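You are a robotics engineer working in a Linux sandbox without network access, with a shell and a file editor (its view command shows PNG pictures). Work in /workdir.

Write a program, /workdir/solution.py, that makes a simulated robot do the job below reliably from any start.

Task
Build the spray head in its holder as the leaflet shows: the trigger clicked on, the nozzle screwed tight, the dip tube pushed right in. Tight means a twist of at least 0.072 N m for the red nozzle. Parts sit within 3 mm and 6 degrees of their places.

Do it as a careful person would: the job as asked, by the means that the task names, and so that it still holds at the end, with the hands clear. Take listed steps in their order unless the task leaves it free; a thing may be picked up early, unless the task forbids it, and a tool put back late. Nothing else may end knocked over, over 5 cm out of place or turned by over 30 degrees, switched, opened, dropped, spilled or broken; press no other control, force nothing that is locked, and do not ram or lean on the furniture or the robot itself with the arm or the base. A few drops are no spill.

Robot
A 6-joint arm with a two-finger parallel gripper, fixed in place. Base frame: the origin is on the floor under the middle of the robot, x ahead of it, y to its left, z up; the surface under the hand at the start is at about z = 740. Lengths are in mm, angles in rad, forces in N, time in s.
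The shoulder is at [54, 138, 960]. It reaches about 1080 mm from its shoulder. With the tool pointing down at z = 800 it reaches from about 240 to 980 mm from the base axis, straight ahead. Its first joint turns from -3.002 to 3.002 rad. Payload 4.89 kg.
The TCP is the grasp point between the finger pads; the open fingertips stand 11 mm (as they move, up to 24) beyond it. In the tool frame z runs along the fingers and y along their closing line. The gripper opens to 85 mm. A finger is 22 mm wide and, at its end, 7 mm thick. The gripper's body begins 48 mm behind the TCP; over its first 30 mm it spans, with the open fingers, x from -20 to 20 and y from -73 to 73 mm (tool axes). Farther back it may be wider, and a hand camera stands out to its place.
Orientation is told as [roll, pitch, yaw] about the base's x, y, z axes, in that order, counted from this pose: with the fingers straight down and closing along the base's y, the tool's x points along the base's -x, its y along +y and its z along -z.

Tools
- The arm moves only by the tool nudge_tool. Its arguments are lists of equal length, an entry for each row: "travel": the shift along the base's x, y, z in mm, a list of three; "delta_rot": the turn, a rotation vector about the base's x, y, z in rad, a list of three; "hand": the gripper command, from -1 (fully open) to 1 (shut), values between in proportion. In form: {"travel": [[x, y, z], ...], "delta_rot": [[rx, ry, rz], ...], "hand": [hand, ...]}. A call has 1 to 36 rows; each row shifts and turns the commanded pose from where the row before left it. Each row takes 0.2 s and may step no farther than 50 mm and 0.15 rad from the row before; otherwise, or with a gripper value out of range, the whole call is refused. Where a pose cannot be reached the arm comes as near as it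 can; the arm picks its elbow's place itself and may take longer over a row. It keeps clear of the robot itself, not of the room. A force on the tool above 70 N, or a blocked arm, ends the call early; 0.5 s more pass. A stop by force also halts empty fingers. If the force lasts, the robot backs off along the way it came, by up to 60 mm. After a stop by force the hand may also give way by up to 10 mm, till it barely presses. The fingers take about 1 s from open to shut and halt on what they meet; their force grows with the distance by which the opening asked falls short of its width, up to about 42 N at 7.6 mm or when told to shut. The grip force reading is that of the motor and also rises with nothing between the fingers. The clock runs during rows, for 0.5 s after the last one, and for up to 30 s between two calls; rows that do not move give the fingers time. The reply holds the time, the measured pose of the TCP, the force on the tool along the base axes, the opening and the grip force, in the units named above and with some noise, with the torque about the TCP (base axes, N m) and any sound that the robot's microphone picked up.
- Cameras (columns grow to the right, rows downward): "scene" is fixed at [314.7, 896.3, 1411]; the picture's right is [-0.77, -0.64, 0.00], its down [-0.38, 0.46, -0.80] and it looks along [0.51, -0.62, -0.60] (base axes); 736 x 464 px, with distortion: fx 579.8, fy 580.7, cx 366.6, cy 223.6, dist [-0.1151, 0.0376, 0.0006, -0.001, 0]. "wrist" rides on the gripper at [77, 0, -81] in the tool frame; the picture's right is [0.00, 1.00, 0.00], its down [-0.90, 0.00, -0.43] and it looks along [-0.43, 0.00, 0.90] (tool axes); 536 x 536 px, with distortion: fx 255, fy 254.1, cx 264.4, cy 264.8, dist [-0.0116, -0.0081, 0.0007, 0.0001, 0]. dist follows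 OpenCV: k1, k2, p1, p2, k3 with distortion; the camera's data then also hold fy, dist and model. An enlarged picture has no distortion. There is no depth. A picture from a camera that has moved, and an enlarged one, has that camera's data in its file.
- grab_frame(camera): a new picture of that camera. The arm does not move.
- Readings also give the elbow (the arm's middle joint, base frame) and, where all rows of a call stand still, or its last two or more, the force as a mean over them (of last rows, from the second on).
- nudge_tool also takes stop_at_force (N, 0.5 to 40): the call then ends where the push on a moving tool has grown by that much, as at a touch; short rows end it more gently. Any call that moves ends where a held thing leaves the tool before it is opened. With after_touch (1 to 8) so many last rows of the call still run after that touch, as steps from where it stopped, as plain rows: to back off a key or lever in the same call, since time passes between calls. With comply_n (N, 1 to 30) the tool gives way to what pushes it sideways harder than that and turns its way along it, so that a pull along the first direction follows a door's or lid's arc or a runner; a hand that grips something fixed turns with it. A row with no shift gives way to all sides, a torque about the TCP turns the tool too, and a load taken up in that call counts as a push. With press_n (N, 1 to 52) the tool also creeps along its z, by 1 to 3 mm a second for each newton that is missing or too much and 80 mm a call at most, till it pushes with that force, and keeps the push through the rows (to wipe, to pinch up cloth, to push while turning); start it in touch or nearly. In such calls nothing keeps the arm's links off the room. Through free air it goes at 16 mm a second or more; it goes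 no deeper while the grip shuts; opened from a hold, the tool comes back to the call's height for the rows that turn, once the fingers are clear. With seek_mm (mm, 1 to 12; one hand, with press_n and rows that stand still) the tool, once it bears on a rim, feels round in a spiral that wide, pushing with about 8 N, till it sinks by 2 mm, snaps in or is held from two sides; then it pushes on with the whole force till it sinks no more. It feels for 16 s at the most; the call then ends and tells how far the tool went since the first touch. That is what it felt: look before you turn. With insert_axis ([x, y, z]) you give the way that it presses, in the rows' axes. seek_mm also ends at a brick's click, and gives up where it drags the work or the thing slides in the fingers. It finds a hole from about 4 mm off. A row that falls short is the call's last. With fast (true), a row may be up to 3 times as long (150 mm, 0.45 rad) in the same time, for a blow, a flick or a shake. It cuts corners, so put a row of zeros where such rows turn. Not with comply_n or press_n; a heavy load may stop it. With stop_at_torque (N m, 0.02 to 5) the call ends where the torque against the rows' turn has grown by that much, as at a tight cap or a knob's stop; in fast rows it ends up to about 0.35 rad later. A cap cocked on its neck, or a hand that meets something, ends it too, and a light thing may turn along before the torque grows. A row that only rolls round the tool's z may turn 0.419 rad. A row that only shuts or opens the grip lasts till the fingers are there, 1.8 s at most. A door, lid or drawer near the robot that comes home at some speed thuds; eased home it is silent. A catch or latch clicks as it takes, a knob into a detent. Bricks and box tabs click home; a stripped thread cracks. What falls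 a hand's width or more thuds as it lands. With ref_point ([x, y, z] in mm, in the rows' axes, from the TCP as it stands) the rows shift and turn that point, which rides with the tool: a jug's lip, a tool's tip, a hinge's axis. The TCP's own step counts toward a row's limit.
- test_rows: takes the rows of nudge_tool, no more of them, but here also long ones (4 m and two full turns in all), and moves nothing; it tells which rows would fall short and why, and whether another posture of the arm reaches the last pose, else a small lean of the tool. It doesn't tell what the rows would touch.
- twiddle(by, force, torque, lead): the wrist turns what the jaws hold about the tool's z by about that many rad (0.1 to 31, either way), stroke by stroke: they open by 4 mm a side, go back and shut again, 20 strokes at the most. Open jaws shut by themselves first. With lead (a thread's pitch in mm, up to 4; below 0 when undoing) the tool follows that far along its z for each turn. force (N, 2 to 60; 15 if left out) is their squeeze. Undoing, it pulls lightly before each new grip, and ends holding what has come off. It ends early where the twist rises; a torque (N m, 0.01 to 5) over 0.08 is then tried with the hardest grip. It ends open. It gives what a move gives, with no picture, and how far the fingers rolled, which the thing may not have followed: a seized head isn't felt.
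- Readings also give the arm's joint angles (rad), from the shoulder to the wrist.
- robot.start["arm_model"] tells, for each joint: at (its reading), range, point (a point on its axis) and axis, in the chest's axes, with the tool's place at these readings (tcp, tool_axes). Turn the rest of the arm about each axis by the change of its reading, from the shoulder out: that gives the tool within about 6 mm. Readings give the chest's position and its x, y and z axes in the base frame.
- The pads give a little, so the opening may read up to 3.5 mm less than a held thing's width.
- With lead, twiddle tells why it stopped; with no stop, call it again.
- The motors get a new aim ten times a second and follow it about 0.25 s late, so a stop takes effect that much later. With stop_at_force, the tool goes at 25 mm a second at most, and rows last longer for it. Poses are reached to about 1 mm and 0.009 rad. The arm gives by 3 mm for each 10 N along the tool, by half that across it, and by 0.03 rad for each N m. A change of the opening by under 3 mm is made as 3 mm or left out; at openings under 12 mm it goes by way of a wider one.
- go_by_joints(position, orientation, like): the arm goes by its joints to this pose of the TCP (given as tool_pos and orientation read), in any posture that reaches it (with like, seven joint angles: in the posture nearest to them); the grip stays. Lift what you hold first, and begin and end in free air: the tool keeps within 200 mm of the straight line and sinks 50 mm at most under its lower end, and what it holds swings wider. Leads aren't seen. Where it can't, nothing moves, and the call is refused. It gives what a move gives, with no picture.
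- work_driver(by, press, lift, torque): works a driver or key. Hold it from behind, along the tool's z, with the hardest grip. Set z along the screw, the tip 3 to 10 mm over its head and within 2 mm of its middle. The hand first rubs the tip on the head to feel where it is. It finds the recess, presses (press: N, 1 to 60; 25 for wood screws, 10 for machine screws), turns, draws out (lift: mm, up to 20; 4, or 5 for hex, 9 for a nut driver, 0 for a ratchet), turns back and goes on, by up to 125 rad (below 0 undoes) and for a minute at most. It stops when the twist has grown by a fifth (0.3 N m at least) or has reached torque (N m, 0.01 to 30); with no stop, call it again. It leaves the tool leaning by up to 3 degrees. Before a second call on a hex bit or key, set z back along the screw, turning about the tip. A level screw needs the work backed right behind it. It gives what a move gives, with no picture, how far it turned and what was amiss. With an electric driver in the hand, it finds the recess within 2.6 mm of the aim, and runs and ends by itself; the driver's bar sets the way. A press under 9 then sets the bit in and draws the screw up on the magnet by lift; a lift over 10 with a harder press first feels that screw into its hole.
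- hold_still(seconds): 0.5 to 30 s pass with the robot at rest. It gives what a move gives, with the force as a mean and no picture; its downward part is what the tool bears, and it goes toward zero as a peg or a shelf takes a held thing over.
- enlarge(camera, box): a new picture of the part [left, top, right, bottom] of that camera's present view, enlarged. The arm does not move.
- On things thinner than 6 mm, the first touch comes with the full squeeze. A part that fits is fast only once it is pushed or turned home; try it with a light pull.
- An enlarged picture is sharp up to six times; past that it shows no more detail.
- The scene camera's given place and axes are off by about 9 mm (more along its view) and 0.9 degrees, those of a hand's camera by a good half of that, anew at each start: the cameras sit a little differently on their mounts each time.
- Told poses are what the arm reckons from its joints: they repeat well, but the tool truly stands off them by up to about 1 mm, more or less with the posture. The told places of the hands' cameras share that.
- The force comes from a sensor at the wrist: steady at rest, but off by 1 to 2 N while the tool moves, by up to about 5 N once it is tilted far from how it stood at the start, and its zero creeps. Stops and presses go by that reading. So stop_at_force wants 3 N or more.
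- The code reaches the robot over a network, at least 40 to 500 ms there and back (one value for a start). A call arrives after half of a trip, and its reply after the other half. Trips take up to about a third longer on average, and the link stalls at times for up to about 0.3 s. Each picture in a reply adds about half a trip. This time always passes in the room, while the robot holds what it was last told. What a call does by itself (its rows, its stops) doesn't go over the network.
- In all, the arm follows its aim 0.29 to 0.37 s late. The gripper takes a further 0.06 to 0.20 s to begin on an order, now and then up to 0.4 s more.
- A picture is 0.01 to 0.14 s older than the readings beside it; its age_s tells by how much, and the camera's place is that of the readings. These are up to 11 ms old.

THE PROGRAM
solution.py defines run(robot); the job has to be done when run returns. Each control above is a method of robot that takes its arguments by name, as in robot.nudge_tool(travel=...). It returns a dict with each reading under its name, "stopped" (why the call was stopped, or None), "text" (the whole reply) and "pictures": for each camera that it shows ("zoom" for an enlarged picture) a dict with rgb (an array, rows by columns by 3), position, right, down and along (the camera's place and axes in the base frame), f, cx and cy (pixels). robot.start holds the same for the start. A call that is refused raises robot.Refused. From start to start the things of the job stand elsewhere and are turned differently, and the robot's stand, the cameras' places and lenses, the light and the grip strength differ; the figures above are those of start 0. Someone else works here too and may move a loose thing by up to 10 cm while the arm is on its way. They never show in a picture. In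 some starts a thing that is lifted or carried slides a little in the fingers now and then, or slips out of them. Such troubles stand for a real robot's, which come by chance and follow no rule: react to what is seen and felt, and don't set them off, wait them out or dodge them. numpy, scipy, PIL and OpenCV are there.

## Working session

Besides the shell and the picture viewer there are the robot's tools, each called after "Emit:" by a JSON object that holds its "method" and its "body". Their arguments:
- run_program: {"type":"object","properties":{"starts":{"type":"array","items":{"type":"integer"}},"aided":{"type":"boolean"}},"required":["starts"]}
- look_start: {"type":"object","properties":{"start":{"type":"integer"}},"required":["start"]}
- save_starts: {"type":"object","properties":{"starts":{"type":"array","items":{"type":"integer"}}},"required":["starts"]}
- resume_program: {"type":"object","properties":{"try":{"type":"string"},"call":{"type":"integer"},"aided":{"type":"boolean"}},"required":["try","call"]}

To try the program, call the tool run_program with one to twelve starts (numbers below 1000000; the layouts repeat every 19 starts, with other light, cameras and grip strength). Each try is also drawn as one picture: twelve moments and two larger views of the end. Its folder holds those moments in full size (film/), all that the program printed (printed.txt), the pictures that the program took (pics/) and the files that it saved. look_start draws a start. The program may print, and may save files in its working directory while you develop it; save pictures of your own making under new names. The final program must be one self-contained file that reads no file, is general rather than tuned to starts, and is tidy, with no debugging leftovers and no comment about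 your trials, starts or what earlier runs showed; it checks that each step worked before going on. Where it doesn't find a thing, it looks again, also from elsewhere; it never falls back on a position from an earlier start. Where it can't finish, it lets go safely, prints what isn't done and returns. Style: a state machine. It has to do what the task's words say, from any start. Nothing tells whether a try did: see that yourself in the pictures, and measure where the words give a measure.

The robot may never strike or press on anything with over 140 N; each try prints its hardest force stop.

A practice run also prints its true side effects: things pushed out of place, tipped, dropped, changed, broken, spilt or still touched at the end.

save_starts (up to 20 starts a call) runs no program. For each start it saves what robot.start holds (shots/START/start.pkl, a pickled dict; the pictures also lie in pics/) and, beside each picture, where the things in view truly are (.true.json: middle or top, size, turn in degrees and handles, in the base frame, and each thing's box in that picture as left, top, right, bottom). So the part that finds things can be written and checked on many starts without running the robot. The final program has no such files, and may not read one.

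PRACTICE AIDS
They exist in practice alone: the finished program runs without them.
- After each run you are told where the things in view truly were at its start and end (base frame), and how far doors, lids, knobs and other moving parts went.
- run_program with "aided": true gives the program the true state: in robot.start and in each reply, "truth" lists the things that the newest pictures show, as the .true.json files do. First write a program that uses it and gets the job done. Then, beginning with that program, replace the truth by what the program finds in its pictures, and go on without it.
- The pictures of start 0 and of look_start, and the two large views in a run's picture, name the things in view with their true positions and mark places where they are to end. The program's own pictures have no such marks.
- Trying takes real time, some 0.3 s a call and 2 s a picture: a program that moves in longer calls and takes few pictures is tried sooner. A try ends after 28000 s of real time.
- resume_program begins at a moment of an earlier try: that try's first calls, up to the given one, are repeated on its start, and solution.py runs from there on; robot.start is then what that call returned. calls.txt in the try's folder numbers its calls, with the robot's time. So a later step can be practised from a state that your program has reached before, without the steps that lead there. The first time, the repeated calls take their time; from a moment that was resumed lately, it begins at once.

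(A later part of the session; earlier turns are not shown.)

```bash
cd /workdir && cat src/f_job.py
```

```text
# ---------------------------------------------------------------- the job

# seat: the part's final pose on its base. Counted out along the seat's z, it stands free of the base at clear,
# has entered it at entered and is set on at loose. mouth: the piece of the base that it is lined up with.
Step = namedtuple("Step", "part base seat clear entered loose mouth")
CYLINDER_MOUTH, BARREL_MOUTH = (CYLINDER_TOP[:3, 3], 15), (BARREL_TOP[:3, 3], 14)
BODY_SEAT = shift(-77.2, 0, 25.2)
STEPS = [
    Step("body", "holder", BODY_SEAT, 10, 2, 0, None),
    Step("spring", "body", shift(24, 0, 20), 24, 21, 17.8, CYLINDER_MOUTH),
    Step("piston", "body", shift(24, 0, 33.6), 10.4, 6, 0, CYLINDER_MOUTH),
    Step("trigger", "body", shift(11.5, 0, 46.4), 25.6, 6, 1.2, BARREL_MOUTH),
    Step("pin", "body", shift(0, 0, 57.7), 14.3, 7, 0, BARREL_MOUTH),
    Step("nozzle", "body", shift(0, 0, 60), 18, 7.2, 4.7, BARREL_MOUTH),
    Step("tube", "holder", BODY_SEAT @ COLLAR @ shift(0, 0, 8), 27, 7.5, 5, None),
]
CAMERA_SIDES = {"trigger": (-1, 0, 0), "tube": (0, 0, 1)}  # in the part's frame: from where the camera sees most
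SIDESTEPS = [(0, 0), (0, -0.7), (0, 0.7), (1, 0), (-1, 0), (0, -1.4), (0, 1.4), (1.8, 0.4), (-1.8, -0.4)]
BODY_SIDESTEPS = [(0.4, 0), (1.2, 0), (-0.4, 0), (2, 0), (-1.2, 0), (0.8, 1), (0.8, -1), (-0.4, 1), (-0.4, -1)]
STANDPOINTS = [((0, 0), (70, 95), (70, -95)), ((20, 25), (120, 40), (20, -70))]  # of the camera: back, left
OPEN = 85.0
NOZZLE_TORQUE = 0.12
NOZZLE_TURN = 4 * np.pi  # the length of its thread
POOR = -2  # the merit of a hold that is only taken for want of any other
MOST_DETOURS = 14  # setbacks and changes of grip, for each part


class Job:
    """The state machine: each state is a method that returns the next one."""

    def __init__(self, robot):
        self.arm = Arm(robot)
        self.world = World(board_in_scene(robot.start["pictures"]["scene"]).pose)
        self.built = []
        self.held = None                # the part's pose in the hand's frame
        self.slack = 0                  # how far off that may be, once the part has slid
        self.hold = self.place = None   # where the part is gripped, and where it is let go
        self.for_seat = False           # whether that place is its seat
        self.fastened = False           # whether its click, twist or push has been felt
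        self.holder_known = False
        self.detours = self.surveys = 0

    def run(self):
        state = self.calibrate
        state = getattr(self, 'resumed', state)  #DBG
        while state:
            dstate(self, state)  #DBG
            try:
                state = state()
            except (Setback, self.arm.robot.Refused, ValueError, LookupError, cv2.error) as setback:
                dtrace(setback)  #DBG
                last_resorts = {self.give_up: self.set_free, self.set_free: None}
                state = last_resorts.get(state, self.after_setback(setback, self.recover))

    def after_setback(self, what, state):
        """The state to go on with, unless too much has gone wrong."""
        print(f"setback: {what}")
        dbg(f"setback: {what}")  #DBG
        self.detours += 1
        return state if self.detours <= MOST_DETOURS else self.give_up

    @property
    def step(self):
        return STEPS[len(self.built)] if len(self.built) < len(STEPS) else None

    @property
    def seat(self):
        return self.world.poses[self.step.base] @ self.step.seat

    @property
    def from_seat(self):
        """Where the held part is, counted from its seat; z runs out of the seat."""
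        middle = SHAPES[self.step.part].middle
        return apply(inv(self.seat) @ self.arm.pose @ self.held, middle) - middle

    @property
    def fastening(self):
        """The state that makes the part fast, or None if it only lies in its seat."""
        return {"trigger": self.click_trigger, "nozzle": self.screw_nozzle, "tube": self.push_tube}.get(self.step.part)

    @property
    def loose_things(self):
        return [name for name in KINDS if name not in self.built and (self.held is None or name != self.step.part)]

    @property
    def gripping(self):
        return self.held is not None and self.arm.width > 1.2

    @property
    def width_as_planned(self):
        return -3.8 < self.arm.width - self.hold.grasp.width < 2

    def over_seat(self, out, dx=0.0, dy=0.0):
        """The hand pose that holds the part this far out from its seat."""
        return self.seat @ shift(dx, dy, out) @ self.place.pose @ inv(self.held)

    # ---- moving and looking

    def boxes(self, opened):
        """The room that the hand takes up to an opening, or else with the part that it holds."""
        if self.held is None:
            return hand_boxes(self.arm.width, max(opened, self.arm.width))
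        corners = apply(self.held, SHAPES[self.step.part].corners)
        corners[:, 1] = abs(corners[:, 1])
        part = np.c_[corners.min(0) * (1, 0, 1) - self.slack * np.array((1, 0, 1)), corners.max(0) + self.slack]
        return np.r_[hand_boxes(self.arm.width, self.arm.width), [part.ravel()]]

    def travel(self, goal):
        if self.held is not None and not self.gripping:
            raise Setback("the part has left the fingers")
        self.arm.move(*Space(self.world).route(self.arm.aim, goal, self.boxes(0)))

    def look_at(self, point, radius, height, back=0, left=0):
        self.travel(Space(self.world).viewpoint(point, height, back, left, self.boxes(OPEN)))
        if self.held is None and self.arm.width < OPEN - 3:
            self.arm.set_grip(OPEN)
        return self.arm.look(point, radius)

    def shot(self, view, name, focus=None):
        """A picture and a thing's shape, with the other things marked as standing in the way."""
        world, view = self.world, copy(view)
        point = world.middle(name) if name in world.poses else self.arm.pose[:3, 3]
        near = [other for other in KINDS if other in world.poses and norm(world.middle(other) - point) < 150]
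        view.focus = focus
        view.blockers = view.blockers + [(SHAPES[other], world.poses[other]) for other in near if other != name]
        if self.held is not None and name != self.step.part:
            view.blockers.append((SHAPES[self.step.part], view.hand @ self.held))
        return view, SHAPES[name]

    def study(self, name):
        """Looks at a thing from three sides, and updates its pose and those of its close neighbours."""
        world, shape, point = self.world, SHAPES[name], self.world.middle(name)
        pose, standpoints = world.poses[name], STANDPOINTS[self.detours // 2 % 2]
        for first in standpoints:
            wides = [self.look_at(point, shape.radius + 100, 250, *first)]
            world.put(name, pose)
            world.recheck(wides[0], name)
            if name in world.poses:
                break
        else:
            world.dismiss(name, point)
            raise Setback(f"the {name} is not where it was")
        neighbours = [other for other in self.loose_things if other in world.poses and other not in (name, "holder")]
        for other in neighbours:
            if wides[0].sees(apply(world.poses[other], SHAPES[other].corners)).mean() > 0.6:
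                world.recheck(wides[0], other)
        point, radius = world.middle(name), shape.radius + 8
        close = [other for other in neighbours
                 if other in world.poses and name != "holder" and world.distance(name, other) < 40]
        views = [self.arm.look(point, radius)]
        for back, left in [standpoint for standpoint in standpoints if standpoint != first]:
            views.append(self.look_at(point, radius, 220, back, left))
            wides += [self.arm.look(point, shape.radius + 80)] if close else []
        shots = [self.shot(view, name) for view in views]
        fit = world.examine(name, [view for view, _ in shots], point)
        dbg('study', name, close, fit.support, pp(fit.pose), 'middle', apply(fit.pose, shape.middle), tr(name))  #DBG
        dov(name, [self.shot(view, name)[0] for view in views], [(shape, fit.pose)])  #DBG
        if fit.support < 0.5 or world.presence(shots, name, fit.pose) < 0.15:
            world.dismiss(name, point)
            raise Setback(f"what looked like the {name} is something else")
        world.put(name, fit.pose)
        for other in close:
            fit = world.settle(other, wides, world.poses[other])
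            if fit.support - world.unlikeliness(other, fit.pose) > 0.6:
                world.put(other, fit.pose)

    def confirm(self, view, name, focus=None):
        """Corrects a thing's place on its level from one close picture; it must not have moved far."""
        pose = self.world.poses[name]
        if focus and len(self.shot(view, name, focus)[0].edges(SHAPES[name], pose, 450)[0]) < 40:
            focus = None
        turns = focus is None and not (KINDS[name].is_round and abs(pose[2, 2]) > 0.7)
        fit = locate([self.shot(view, name, focus)], pose, (2, 2, 0, 0, 0, 0.02 * turns))
        dbg('confirm', name, focus is not None, round(fit.support, 2), (fit.pose - pose)[:3, 3], rotvec(fit.pose @ inv(pose))[2])  #DBG
        dov('confirm' + name, [self.shot(view, name, focus)[0]], [(SHAPES[name], fit.pose)])  #DBG
        if fit.support < 0.45:
            raise Setback(f"the {name} has moved")
        self.world.put(name, fit.pose)

    def check_in_hand(self):
        """Measures how the part sits between the pads: as it was gripped, or slid and tipped."""
        name, shape = self.step.part, SHAPES[self.step.part]
        views = [self.arm.look(apply(self.arm.pose @ self.held, middle), radius + 12)
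                 for middle, radius in shape.ends or [(shape.middle, shape.radius)]]
        shots = [(self.shot(view, name)[0].in_frame(view.hand), shape) for view in views]
        firm = best_fit(method(shots, self.held, (2, 0.3, 0, 0.01, 0, 0.004)) for method in (refine, locate))
        slid = locate(shots, firm.pose, (1, 0.3, 5, 0.01, 0.15, 0.004))
        for fit in (firm, slid):  #DBG
            dbg('in hand', name, round(fit.support, 2), apply(fit.pose, shape.middle) - apply(self.held, shape.middle), rotvec(fit.pose @ inv(self.held)))  #DBG
        fit = slid if slid.support > firm.support + 1.5 / shape.radius else firm  # a small part's depth is unsure
        dov('hand' + name, [s[0] for s in shots], [(shape, fit.pose)])  #DBG
        if fit.support < 0.45 or not self.width_as_planned:
            self.slack = 10 + shape.radius * (1 / 3 if self.width_as_planned else 0.8)
            raise Setback(f"the {name} is not held as planned")
        self.held = fit.pose

    def line_up(self, wanted, measure):
        """Brings the hand to the pose that wanted() gives, which each call of measure() makes more exact."""
        for _ in range(3):
            before = wanted()
            measure()
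            dbg('line up', (wanted() - before)[:3, 3], rotvec(wanted() @ inv(before)))  #DBG
            self.arm.move(wanted())
            if norm((wanted() - before)[:3, 3]) < 1.2:
                break

    def let_go(self, pose):
        """Opens the fingers round a part that now rests at this pose, and draws them clear of it."""
        name, arm = self.step.part, self.arm
        arm.set_grip(self.place.opening)
        self.held, self.slack = None, 0
        self.world.put(name, pose)
        if arm.feel(-arm.aim[:3, 2] * Space(self.world).standoff(arm.aim, self.place.opening), 4) > 2:
            raise Setback(f"the fingers caught on the {name}")

    def draw_out(self):
        """Takes the held part off its seat, if it is on it, along the way in."""
        step, arm = self.step, self.arm
        if step.base in self.world.poses and norm(self.from_seat[:2]) < 6 and -10 < self.from_seat[2] < step.clear + 2:
            if step.part == "nozzle" and self.from_seat[2] < step.entered:
                arm.screw(-1.3 * NOZZLE_TURN, 3 * NOZZLE_TORQUE)
                arm.move(raised(arm.aim, max(step.loose - self.from_seat[2], 0)))
                arm.set_grip(0)
            if arm.feel(self.seat[:3, 2] * max(step.clear + 3 - self.from_seat[2], 1), 2) > 2:
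                raise Setback(f"the {step.part} is stuck")

    def retreat(self):
        """Lifts the hand clear of everything, with the part if it still has it."""
        arm = self.arm
        if self.gripping:
            self.draw_out()
        elif self.held is not None:
            name, point = self.step.part, apply(arm.pose @ self.held, SHAPES[self.step.part].middle)
            self.world.put(name, self.world.standing(name, KINDS[name].stances[0], point))
            self.held, self.slack = None, 0
        elif arm.pose[2, 3] < BOARD_Z + 120:
            arm.feel(-arm.aim[:3, 2] * 25, 4)
        rise = np.clip(BOARD_Z + 160 - arm.pose[2, 3], 2, 15 if self.slack else 80)
        too_far = max(posture(raised(arm.aim, rise)).stretch - 805, 0)
        arm.feel(UP * rise + too_far * unit((SHOULDER - arm.aim[:3, 3]) * (1, 1, 0)), 4)

    def resting_place(self):
        """The best place to put the held part down: where it was taken from, if the hand is still over that."""
        name, space = self.step.part, Space(self.world)
        if self.slack and norm((self.arm.pose @ self.held - self.hold.pose)[:2, 3]) < 8:
            return self.hold
        for stance in KINDS[name].stances:
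            places = [place for pose in space.resting_poses(name, stance, self.arm.pose[:3, 3])
                      for place in space.releases(name, pose, self.hold.grasp)]
            if places:
                return max(places, key=lambda place: place.merit)
        raise Setback(f"there is no place to put the {name} down")

    def seat_places(self, space, grasps):
        """The holds at the seat that these grasps allow. Their poses are counted from the seat."""
        name, lifted = self.step.part, raised(self.seat @ shift(0, 0, self.step.loose), 1.5)
        poses = [pose for pose in likenesses(name, lifted) if pose[:3, 2] @ lifted[:3, 2] > 0.9]
        places = space.holds(poses, [grasp for grasp in grasps if grasp.fits], 1.0)
        places = [place for place in places if place.grasp.hand[:3, 0] @ CAMERA_SIDES.get(name, 0 * UP) >= 0] or places
        return [place._replace(pose=inv(lifted) @ place.pose) for place in places]

    # ---- states

    def calibrate(self):
        """Finds where the camera truly sits on the hand, from pictures of the pads."""
        shots = []
        for width in (70, 30):
            self.arm.set_grip(width)
            view = self.arm.look(apply(self.arm.pose, (5, 0, 5)), width / 2 + 22)
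            view = view.in_frame(view.hand)
            view.blockers = []
            shots.append((view, pads(self.arm.width)))
        rough = search(shots, np.eye(4), (14, 12, 16, 0, 0, 0), 4)
        fit = refine(shots, rough, (10, 10, 10, 0.03, 0.03, 0.03), (9, 7, 5, 3, 2.5, 2.5))
        dbg('calibration', fit.support)  #DBG
        if fit.support < 0.7:
            raise Setback("the pads do not show clearly")
        self.arm.mount = inv(fit.pose) @ self.arm.mount
        return self.survey

    def survey(self):
        """Looks over the whole workplace for the things that are missing, each time from other places."""
        world = self.world
        radius = 150 + 20 * min(self.surveys, 2)
        height, back, left = [(320, 30, 0), (300, 90, 60), (340, 0, -60)][self.surveys % 3]
        self.surveys += 1
        tiles = [(-100, -240), (-100, 0), (-100, 240), (90, 240), (90, 0), (90, -240)]
        views = [self.look_at(apply(world.poses["board"], (x, y, 0)), radius, height, back, left) for x, y in tiles]
        world.learn_fixtures(views)
        world.scan(views, [name for name in self.loose_things if name not in world.poses])
        dbg('survey', {n: world.middle(n).round() for n in world.poses})  #DBG
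        for name in ("holder", self.step.part):
            if name in self.loose_things and name not in world.poses:
                raise Setback(f"the {name} is not to be seen")
        return self.find

    def find(self):
        if not self.step:
            return self.finish
        for name in ["holder"] * (not self.holder_known) + [self.step.part] * (self.held is None):
            if name not in self.world.poses:
                return self.survey
            self.study(name)
            self.holder_known = True
        return self.plan if self.held is None else self.replan

    def plan(self):
        """Chooses a grasp with which the part can be built in, or else a place where it can be gripped anew."""
        name = self.step.part
        space, poses = Space(self.world, name), likenesses(name, self.world.poses[name])
        places = self.seat_places(space, GRASPS[name])
        pairs = [(hold, place) for place in places for hold in space.holds(poses, [place.grasp]) if hold.merit > POOR]
        self.for_seat = bool(pairs)
        if not pairs:
            holds = [hold for hold in space.holds(poses, GRASPS[name]) if hold.merit > POOR]
            if not holds and self.detours < MOST_DETOURS / 2 and space.shove(name):
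                return self.shove
            holds = holds or space.holds(poses, GRASPS[name], 0.2)
            pairs = space.regrasps(name, holds, [place.grasp for place in places])
        if not pairs:
            self.world.dismiss(name, self.world.middle(name))
            raise Setback(f"there is no room to grip the {name}")
        self.hold, self.place = max(pairs, key=lambda pair: pair[0].merit + pair[1].merit)
        dbg('plan', self.for_seat, [g is self.hold.grasp for g in GRASPS[name]].index(True), self.hold.merit, self.hold.opening, pp(self.hold.pose @ self.hold.grasp.hand), self.place.merit, pp(self.place.pose @ self.place.grasp.hand))  #DBG
        return self.pick

    def replan(self):
        """With the part in the hand after a setback: tries its seat once more, or else puts it down."""
        places = self.seat_places(Space(self.world), [self.hold.grasp]) if self.for_seat and not self.slack else []
        self.for_seat = False
        self.place = places[0] if places else self.resting_place()
        return self.carry if places else self.put_down

    def shove(self):
        """Pushes a part that lies too close to something else out into the open."""
        name, arm = self.step.part, self.arm
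        first, last = Space(self.world, name).shove(name)
        standoff = Space(self.world).standoff(first, 0)
        dbg('shove', pp(first), pp(last))  #DBG
        self.detours += 1
        arm.set_grip(0)
        self.travel(backed(first, standoff))
        if arm.feel(-UP * standoff, 3) > 1.5:
            raise Setback(f"the fingers met something on the way down to the {name}")
        arm.follow(between(arm.aim, last, 2.5), stop_at_force=12)
        self.world.put(name, shift(*0.5 * (last - first)[:3, 3]) @ self.world.poses[name])
        arm.feel(UP * (standoff + 10), 4)
        return self.find

    def pick(self):
        name, arm, world, hold = self.step.part, self.arm, self.world, self.hold
        world.put(name, hold.pose)
        space, hand, wide = Space(world), hold.pose @ hold.grasp.hand, hold.opening + 10
        lift = max(1.4 - space.over_ground(hand, hand_boxes(hold.grasp.width, hold.opening)), 0)
        standoff = space.standoff(hand, wide)

        def ready():
            return backed(raised(world.poses[name] @ hold.grasp.hand, lift), standoff)

        arm.set_grip(wide)
        self.travel(ready())
        self.line_up(ready, lambda: self.confirm(arm.look(world.middle(name), SHAPES[name].radius + 8), name))
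        arm.set_grip(hold.opening)
        short = arm.feel(hand[:3, 2] * standoff, 3)
        if short > 2.5:
            world.snags.append(hand)
            raise Setback(f"the fingers met something on the way down to the {name}")
        arm.set_grip(0)
        dbg('gripped', arm.width, 'of', hold.grasp.width, 'short', short, 'standoff', standoff, arm.force, arm.reading['ft_torque'])  #DBG
        if not self.width_as_planned:
            world.snags.append(hand)
            arm.set_grip(hold.opening)
            raise Setback(f"the {name} is not between the fingers")
        self.held, self.fastened = inv(backed(ready(), short - standoff)) @ world.poses[name], False
        world.forget(name)
        self.draw_out()
        if arm.feel(UP * 25, 5) > 2:
            raise Setback(f"the {name} is caught on something")
        return self.carry if self.for_seat else self.put_down

    def put_down(self):
        """Rests the part on the board, to be gripped anew."""
        arm, hand = self.arm, self.place.pose @ inv(self.held)
        self.detours += 1
        if self.place is not self.hold:
            self.travel(raised(hand, 12 + SHAPES[self.step.part].radius / 4 + self.slack))
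        if not arm.feel(-UP * max((arm.aim - hand)[2, 3] - 7, 1), 3):
            arm.feel(-UP * (20 + self.slack), 1)
        dbg('put down', (arm.pose @ self.held - self.place.pose)[:3, 3])  #DBG
        self.let_go(self.place.pose)
        return self.find if self.detours <= MOST_DETOURS else self.give_up

    def carry(self):
        """Brings the part over its seat and lines it up there."""
        step, arm = self.step, self.arm
        lift, radius = {"body": (5, 45), "trigger": (5, 45), "tube": (40, 130)}.get(step.part, (5, 30))

        def ready():
            return raised(self.over_seat(step.clear + 3), lift)

        def measure():
            self.check_in_hand()
            self.confirm(arm.look(apply(self.seat, (0, 0, step.clear)), radius), step.base, step.mouth)

        self.check_in_hand()
        self.travel(raised(ready(), 25))
        if arm.feel(-UP * 25, 3) > 1.5:
            raise Setback(f"the {step.part} met something above its seat")
        self.line_up(ready, measure)
        return self.lay_tube if step.part == "tube" else self.insert

    def lay_tube(self):
        """Lowers the tube into the guide's slot. Where it lands on the funnel, it is tried a little to the side."""
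        arm, holder, out = self.arm, self.world.poses["holder"], 19  # the tip is under the trigger by then
        if arm.feel(-UP * 28, 3) > 1.5:
            raise Setback("the tube met something above the guide")
        for aside in (0, 0.8, -0.8, 1.6, -1.6, 2.4, -2.4):
            self.world.put("holder", holder @ shift(0, aside, 0))
            arm.move(raised(self.over_seat(out), 12))
            short = arm.feel(-UP * 12)
            dbg('lay', aside, short, arm.force)  #DBG
            if short < 1.2:
                return self.insert
            arm.move(raised(self.over_seat(out), 12))
        raise Setback("the tube does not go into the guide")

    def insert(self):
        """Eases the part in. Where it lands on a rim, it is lifted off and tried a little to the side."""
        step, arm, way = self.step, self.arm, -self.seat[:3, 2]
        out, arm.clicks = self.from_seat[2], 0
        for dx, dy in BODY_SIDESTEPS if step.part == "body" else SIDESTEPS:
            arm.move(self.over_seat(out, dx, dy))
            arm.feel(way * (out - step.loose + 2.5 * (step.part != "spring")), 1)
            dbg('insert', dx, dy, 0, 'out', self.from_seat[2], arm.force)  #DBG
            if not self.gripping:
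                raise Setback("the part has left the fingers")
            if self.from_seat[2] < step.entered:
                return self.fastening or self.release
            out = step.clear + 3
            arm.move(self.over_seat(out, dx, dy), step=4)
            self.check_in_hand()
        raise Setback(f"the {step.part} does not go in")

    def click_trigger(self):
        if not self.arm.clicks:
            self.arm.press(-self.seat[:3, 2], 32, 5)
        self.fastened = self.arm.clicks > 0
        return self.release

    def screw_nozzle(self):
        """Screws the nozzle tight. A twist that comes much too early means that it is cocked."""
        self.fastened = self.arm.screw(2 * NOZZLE_TURN, NOZZLE_TORQUE) > NOZZLE_TURN / 2
        return self.release

    def push_tube(self):
        """Pushes the tube to the bottom of its socket, with less force than would slide the holder."""
        self.fastened = self.arm.press(-self.seat[:3, 2], 7, 10)
        return self.release

    def release(self):
        self.let_go(self.seat)
        return self.inspect

    def inspect(self):
        """Makes sure by pictures that the part sits in its place. If it sits badly, it is fitted anew."""
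        step, world = self.step, self.world
        name, shape = step.part, SHAPES[step.part]
        world.put(name, self.seat)
        for standpoints in STANDPOINTS:
            views = [self.look_at(world.middle(name), shape.radius + 12, 230, back, left) for back, left in standpoints]
            base = locate([self.shot(view, step.base) for view in views], world.poses[step.base], (2, 2, 0, 0, 0, 0.02))
            dbg('base', base.support, (base.pose - world.poses[step.base])[:3, 3], rotvec(base.pose @ inv(world.poses[step.base]))[2])  #DBG
            if base.support > 0.5:
                world.put(step.base, base.pose)
            shots, home = [self.shot(view, name) for view in views], self.seat
            fit = locate(shots, home, (2.5, 2.5, 2.5, 0.03, 0.03, 0.03), 20)
            offset = inv(home) @ fit.pose
            across, along = np.split(apply(offset, shape.middle) - shape.middle, [2])
            dbg('AFTER', name, fit.support, world.presence(shots, name, fit.pose), across, along, np.arccos(offset[2, 2]), self.fastened, tr(name), tr('body'))  #DBG
            dov('after' + name, [s[0] for s in shots], [(shape, fit.pose)])  #DBG
            if ((self.fastened or not self.fastening) and world.presence(shots, name, fit.pose) > 0.42
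                    and norm(across) < 3 and -4.5 < along[0] < 2.2 + home[2, 2] and offset[2, 2] > np.cos(0.1)):
                world.mount(name, step.base, fit.pose)
                self.built.append(name)
                self.detours = 0
                return self.find
        fits = [locate(shots, home @ shift(0, 0, out), (4, 4, 4, 0.2, 0.2, 0.1)) for out in (3, 8, 13)]
        fit = max([fit] + fits, key=lambda fit: world.presence(shots, name, fit.pose))
        if world.presence(shots, name, fit.pose) > 0.42:
            world.put(name, fit.pose)
            return self.after_setback(f"the {name} is not home", self.plan)
        world.put(name, world.standing(name, KINDS[name].stances[0], world.middle(name)))
        self.holder_known = False
        return self.after_setback(f"the {name} is not in its place", self.find)

    def finish(self):
        """A last look at the whole head."""
        views = [self.look_at(self.world.middle("body"), 70, 260, 70, left) for left in (95, -95)]
        amiss = []
        for name in ("body", "trigger", "nozzle"):
            shots = [self.shot(view, name) for view in views]
            fit = locate(shots, self.world.poses[name], (2, 2, 1, 0, 0, 0.02))
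            dbg('FINAL', name, fit.support, self.world.presence(shots, name, fit.pose), tr(name))  #DBG
            if self.world.presence(shots, name, fit.pose) < 0.42:
                amiss.append(name)
        dbg('FINAL', tr('holder'), tr('tube'))  #DBG
        print("not done, out of place: " + ", ".join(amiss) if amiss else "done: the spray head is built")

    def recover(self):
        """Gets the hand into free air.

        A part that has slid in the fingers is put down first. One that was lost over its seat may have fallen into it.
        """
        step = self.step
        over_seat = self.held is not None and step.base in self.world.poses and norm(self.from_seat[:2]) < 15
        if self.gripping:
            self.holder_known = False
            if not self.slack:
                self.check_in_hand()
        self.retreat()
        if self.slack:
            return self.replan
        if over_seat and self.held is None:
            return self.inspect
        return self.find if self.surveys else self.calibrate

    def give_up(self):
        print("not done: " + (", ".join(step.part for step in STEPS[len(self.built):]) or "the last check"))
        self.retreat()
        if self.held is not None:
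            self.place = self.resting_place()
            self.put_down()
            self.retreat()

    def set_free(self):
        """The last resort: lowers what the hand holds until it rests, lets go and moves clear."""
        if self.gripping:
            self.arm.feel(-UP * (self.arm.pose[2, 3] - TABLE_Z), 3)
            self.arm.set_grip(self.hold.opening)
        self.arm.feel(UP * 80, 4)
```

```bash
cd /workdir && cat src/a_geom.py
```

```text
"""Builds the spray head in its holder, step by step as the leaflet shows.

Parts are found by colour and then located by fitting their outlines to enlarged
pictures of the wrist camera. A state machine (Job) picks, fits and checks one
part after the other. Lengths are in mm, poses are 4 x 4 matrices in the base frame.
"""
from collections import namedtuple
from copy import copy
from itertools import product

import cv2
import numpy as np
from numpy.linalg import inv, norm
from scipy.spatial import ConvexHull, cKDTree
from scipy.spatial.transform import Rotation

UP = np.array([0.0, 0.0, 1.0])
TABLE_Z = 740.0
BOARD_Z = TABLE_Z + 8.7


class Setback(Exception):
    """A step did not go as planned; the state machine looks again and retries."""


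# ---------------------------------------------------------------- geometry

def shift(*offset):
    T = np.eye(4)
    T[:3, 3] = offset
    return T


def turn(*rotvec):
    T = np.eye(4)
    T[:3, :3] = cv2.Rodrigues(np.array(rotvec, float))[0]
    return T


def apply(T, points):
    return np.asarray(points, float) @ T[:3, :3].T + T[:3, 3]


def rotvec(T):
    return Rotation.from_matrix(T[:3, :3]).as_rotvec()


def unit(v):
    return v / norm(v, axis=-1, keepdims=True)


def wrap(angle):
    return (angle + np.pi) % (2 * np.pi) - np.pi


def heading(v):
    return np.arctan2(v[1], v[0])


def angle_between(a, b):
    return np.arccos(np.clip(unit(a) @ unit(b), -1, 1))


def placed(point, yaw=0.0, pitch=0.0):
    return shift(*point) @ turn(0, 0, yaw) @ turn(0, pitch, 0)


def raised(pose, height):
    return shift(0, 0, height) @ pose


def backed(hand, distance):
    return hand @ shift(0, 0, -distance)


def hand_at(point, yaw=0.0, lean=0.0):
    """Hand pose. The camera looks along yaw; with lean > 0 the fingers point that way too."""
    return placed(point, yaw, np.pi - lean)


# ---------------------------------------------------------------- shapes

def block(x, y, z, bevel=0.0):
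    """Corner points of a box, with rounded edges if bevel is given."""
    rounding = unit(np.array([(1, 0, 0), (0, 1, 0), (0, 0, 1), (1, 1, 0), (1, 0, 1), (0, 1, 1.0)])) - 1
    return np.unique([np.array([cx, cy, cz]) + bevel * r * (sx, sy, sz)
                      for sx, cx in zip((-1, 1), sorted(x))
                      for sy, cy in zip((-1, 1), sorted(y))
                      for sz, cz in zip((-1, 1), sorted(z)) for r in rounding], axis=0)


def lathe(profile, frame=np.eye(4), sides=40):
    """Points of a round solid about the frame's z, from (radius, height) pairs."""
    a = np.arange(sides) * 2 * np.pi / sides
    return apply(frame, np.concatenate([np.c_[r * np.cos(a), r * np.sin(a), 0 * a + z] for r, z in profile]))


def prism(outline, y):
    return np.array([(x, side, z) for x, z in outline for side in y], float)


class Shape:
    """A union of convex solids, with rings (the rims of bores) drawn on it.

    The ends (balls: middle, radius) of a long thing count more in a fit, for only they tell where it lies lengthwise.
    """

    def __init__(self, solids, rings=(), ends=()):
        edges, self.planes, skin = [], [], []
        for points in solids:
            hull = ConvexHull(points)
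            normals = hull.equations[:, :3]
            for face, (corners, neighbours) in enumerate(zip(hull.simplices, hull.neighbors)):
                for k, other in enumerate(neighbours):
                    if other > face and normals[face] @ normals[other] < 0.99999:
                        edges.append((points[corners[k - 1]], points[corners[k - 2]], normals[face], normals[other]))
            self.planes.append(np.unique(hull.equations.round(4), axis=0))
            skin += [self._cover(points[corners]) for corners in hull.simplices]
        for radius, frame in rings:
            ring = lathe([(radius, 0)], frame)
            edges += [(a, b, frame[:3, 2], frame[:3, 2]) for a, b in zip(ring, np.roll(ring, 1, 0))]
        self.a, self.b, self.left, self.right = np.array(edges).transpose(1, 0, 2)
        fold = (self.left * self.right).sum(1)
        self.sharp = (fold < np.cos(np.radians(38))) | (fold > 0.999999)
        self.solids, self.rings, self.ends = solids, rings, list(ends)
        self.corners = np.concatenate(solids)
        self.middle = (self.corners.min(0) + self.corners.max(0)) / 2
        self.radius = norm(self.corners - self.middle, axis=1).max()
        skin = np.concatenate(skin)
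        cell = np.clip(self.radius / 40, 1.5, 3)
        self.skin = skin[np.unique(np.round(skin / cell), axis=0, return_index=True)[1]]
        self.landmarks, gaps = np.zeros((70, 3)), np.full(len(self.skin), np.inf)
        for landmark in self.landmarks:  # each as far as can be from those before
            landmark[:] = self.skin[gaps.argmax()]
            gaps = np.minimum(gaps, norm(self.skin - landmark, axis=1))

    @staticmethod
    def _cover(triangle):
        n = int(min(60, norm(triangle - np.roll(triangle, 1, 0), axis=1).max() / 2 + 1))
        i, j = np.triu_indices(n + 1)
        return np.c_[i, j - i, n - j] @ triangle / n

    def hides(self, points, eye, margin=-0.12):
        """Which of the points this shape hides from the eye (all in the shape's frame)."""
        hidden = np.zeros(len(points), bool)
        for planes in self.planes:
            rate = (eye - points) @ planes[:, :3].T
            meet = (margin - points @ planes[:, :3].T - planes[:, 3]) / np.where(rate == 0, 1e-12, rate)
            hidden |= np.where(rate < 0, meet, 0).max(1, initial=0) < np.where(rate >= 0, meet, 1).min(1, initial=1)
        for radius, frame in self.rings:  # what lies in a bore shows through its mouth
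            inner, outer = apply(inv(frame), points), apply(inv(frame), eye)
            mouth = inner + (outer - inner) * inner[:, 2:] / (inner[:, 2:] - outer[2])
            hidden &= (inner[:, 2] * outer[2] > 0) | (norm([inner[:, :2], mouth[:, :2]], axis=2).max(0) > radius - 0.3)
        return hidden

    def edges(self, eye, step):
        """Points, step apart, on the edges seen from the eye, and the edges' directions."""
        left = ((eye - self.a) * self.left).sum(1) > 0
        right = ((eye - self.a) * self.right).sum(1) > 0
        shown = (left != right) | (left & right & self.sharp)
        a, along = self.a[shown], (self.b - self.a)[shown]
        length = norm(np.cross(along, unit(eye - a)), axis=1)
        ends = np.cumsum(length)
        marks = np.arange(step / 2, length.sum(), step)
        k = np.searchsorted(ends, marks)
        points = a[k] + along[k] * (1 - (ends[k] - marks) / length[k])[:, None]
        seen = ~self.hides(points, eye)
        return points[seen], unit(along[k])[seen]


def mirrored(points):
    return [points, points * (1, -1, 1)]


def tip_reach(width):
    """How far the fingertips stand beyond the TCP at this opening."""
    return np.sqrt(57.15 ** 2 - (width / 2 - 6.1) ** 2) - 33.3


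def pads(width):
    tip, arc = tip_reach(width), np.linspace(0, np.pi / 2, 7)
    outline = [(side * (6.1 + 4.9 * np.cos(a)), tip - 4.9 + 4.9 * np.sin(a)) for side in (-1, 1) for a in arc]
    outline += [(-11, tip - 37.4), (11, tip - 37.4)]
    half = width / 2
    return Shape(mirrored(prism(outline, (half, half + 1.56))) + mirrored(prism(outline, (half + 1.56, half + 6.55))))


def hand_boxes(shut, opened):
    """The room that the hand takes between two openings, as rows of x, |y| and z ranges in its own frame."""
    inner, outer, tip, back = shut / 2, opened / 2, max(tip_reach(shut), tip_reach(opened)), tip_reach(opened)
    return np.array([
        (-11, 11, inner, outer + 6.6, back - 37, tip),          # pads
        (-8, 8, inner, outer + 10, back - 37, tip - 4),         # their backs
        (-8, 8, inner, outer + 14, back - 37, tip - 11),
        (-14.5, 14.5, inner, outer + 39, back - 58, tip - 37),  # finger joints
        (-20, 20, inner, 60, -48, tip - 52),                    # links
        (-20, 20, 0, 74, -100, -48),                            # palm
        (-42, 42, 0, 44, -200, -98),                            # flange
        (-56, -30, 0, 18, -123, -83),                           # plug
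        (35, 100, 0, 22, -130, -84)])                           # camera


def box_gap(points, boxes):
    """How near points in the hand's frame come to its boxes, up to 15 mm."""
    points = np.c_[points[:, 0], abs(points[:, 1]), points[:, 2]]
    low, high = boxes[:, ::2], boxes[:, 1::2]
    points = points[((points > low.min(0) - 15) & (points < high.max(0) + 15)).all(1)][:, None]
    return norm(np.maximum(low - points, points - high).clip(0), axis=2).min(initial=15)


def fingers(width):
    """The fingers as far as the wrist camera sees them; a little thicker, so that no fit clings to their edges."""
    boxes = hand_boxes(width - 1.2, width)[:4]
    return Shape([solid for box in boxes for solid in mirrored(block(*box.reshape(3, 2)))])


# Places in the pump body's frame: z runs up the barrel, x toward the collar.
BARREL_TOP = shift(0, 0, 72)
CYLINDER_TOP = shift(24, 0, 44)
COLLAR = shift(42, 0, 16.5) @ turn(0, np.pi / 2, 0)

SHAPES = {
    "board": Shape(
        [block((-134, 134), (-309, 309), (-0.1, 0)), block((10, 40), (-270, -157), (0, 7.5)),
         block((-90, -60), (157, 163), (0, 20.6))]
        + [block(x, (y - 4, y + 4), (0, top)) for y in (-130, -230)
           for x, top in (((-100, -60), 11.8), ((-88.5, -71.5), 16.5))]),
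    "leaflet": Shape([prism([(0, 0), (135, 265), (192, 0)], (-210, 210))]),
    "holder": Shape(
        [block((-105, 105), (-40, 40), (0, 8), 1.3), block((-98.8, -7), (-26.2, 26.2), (5, 24), 1.3),
         block((-98.8, -91.5), (-18.2, 18.2), (22, 34), 1), block((70, 80), (-12, 12), (6, 37.5))]
        + mirrored(block((-91.5, -43), (12.5, 18.2), (22, 34), 1))
        + mirrored(block((-32.7, -12.4), (17.1, 22.1), (22, 34), 1))
        + mirrored(block((-12.4, -7), (8, 22.1), (22, 34), 1))
        + mirrored(prism([(12, 36), (12, 45.8), (8, 45.8), (3.5, 40.5), (3.5, 36)], (70, 80))[:, [1, 0, 2]])),
    "body": Shape(
        [lathe([(7.5, 43), (7.5, 72)]), lathe([(10.8, -27), (10.8, 0)], CYLINDER_TOP),
         np.r_[block((-14, 8.2), (-12, 12), (2, 35), 1.5), block((-10.2, 8.2), (-12, 12), (35, 44.3), 1.5)],
         block((-14, 42), (-12, 12), (0, 18), 2), lathe([(16.45, 0), (16.45, 22)], COLLAR)],
        [(5.25, BARREL_TOP), (8.9, CYLINDER_TOP)]),
    "spring": Shape([lathe([(5.6, 0), (5.6, 13.6)])], [(4.3, turn(np.pi, 0, 0)), (4.3, shift(0, 0, 13.6))]),
    "piston": Shape([lathe([(7.6, 0), (7.6, 18)]), lathe([(4, 17), (4, 22.6), (3, 23.6)])]),
    "trigger": Shape(
        mirrored(block((-18.5, 1), (8, 11.6), (0, 13.2), 0.7))
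        + [block((0, 3), (-11.55, 11.55), (2, 17.3), 0.7),
           prism([(1, 17.2), (27.7, 17.6), (28.1, 12.3), (1, 12)], (-7.5, 7.5)),
           prism([(27.7, 17.6), (45.6, 22.4), (47.3, 17.4), (28.1, 12.3)], (-7.5, 7.5)),
           prism([(45.6, 22.4), (60.1, 30), (60.5, 26.4), (47.3, 17.4)], (-7.5, 7.5))]),
    "pin": Shape([lathe([(3.2, 0), (4, 0.9), (4, 19.1), (3.2, 20)])]),
    "nozzle": Shape([lathe([(10.5, 0), (10.5, 19.2), (9, 22)])], [(8.2, turn(np.pi, 0, 0))]),
    "tube": Shape([lathe([(3, 0), (3, 130)]), lathe([(4, 127), (6.45, 131), (6.45, 150), (5.2, 152)])],
                  ends=[((0, 0, 1), 7), ((0, 0, 139), 16)]),
}
```

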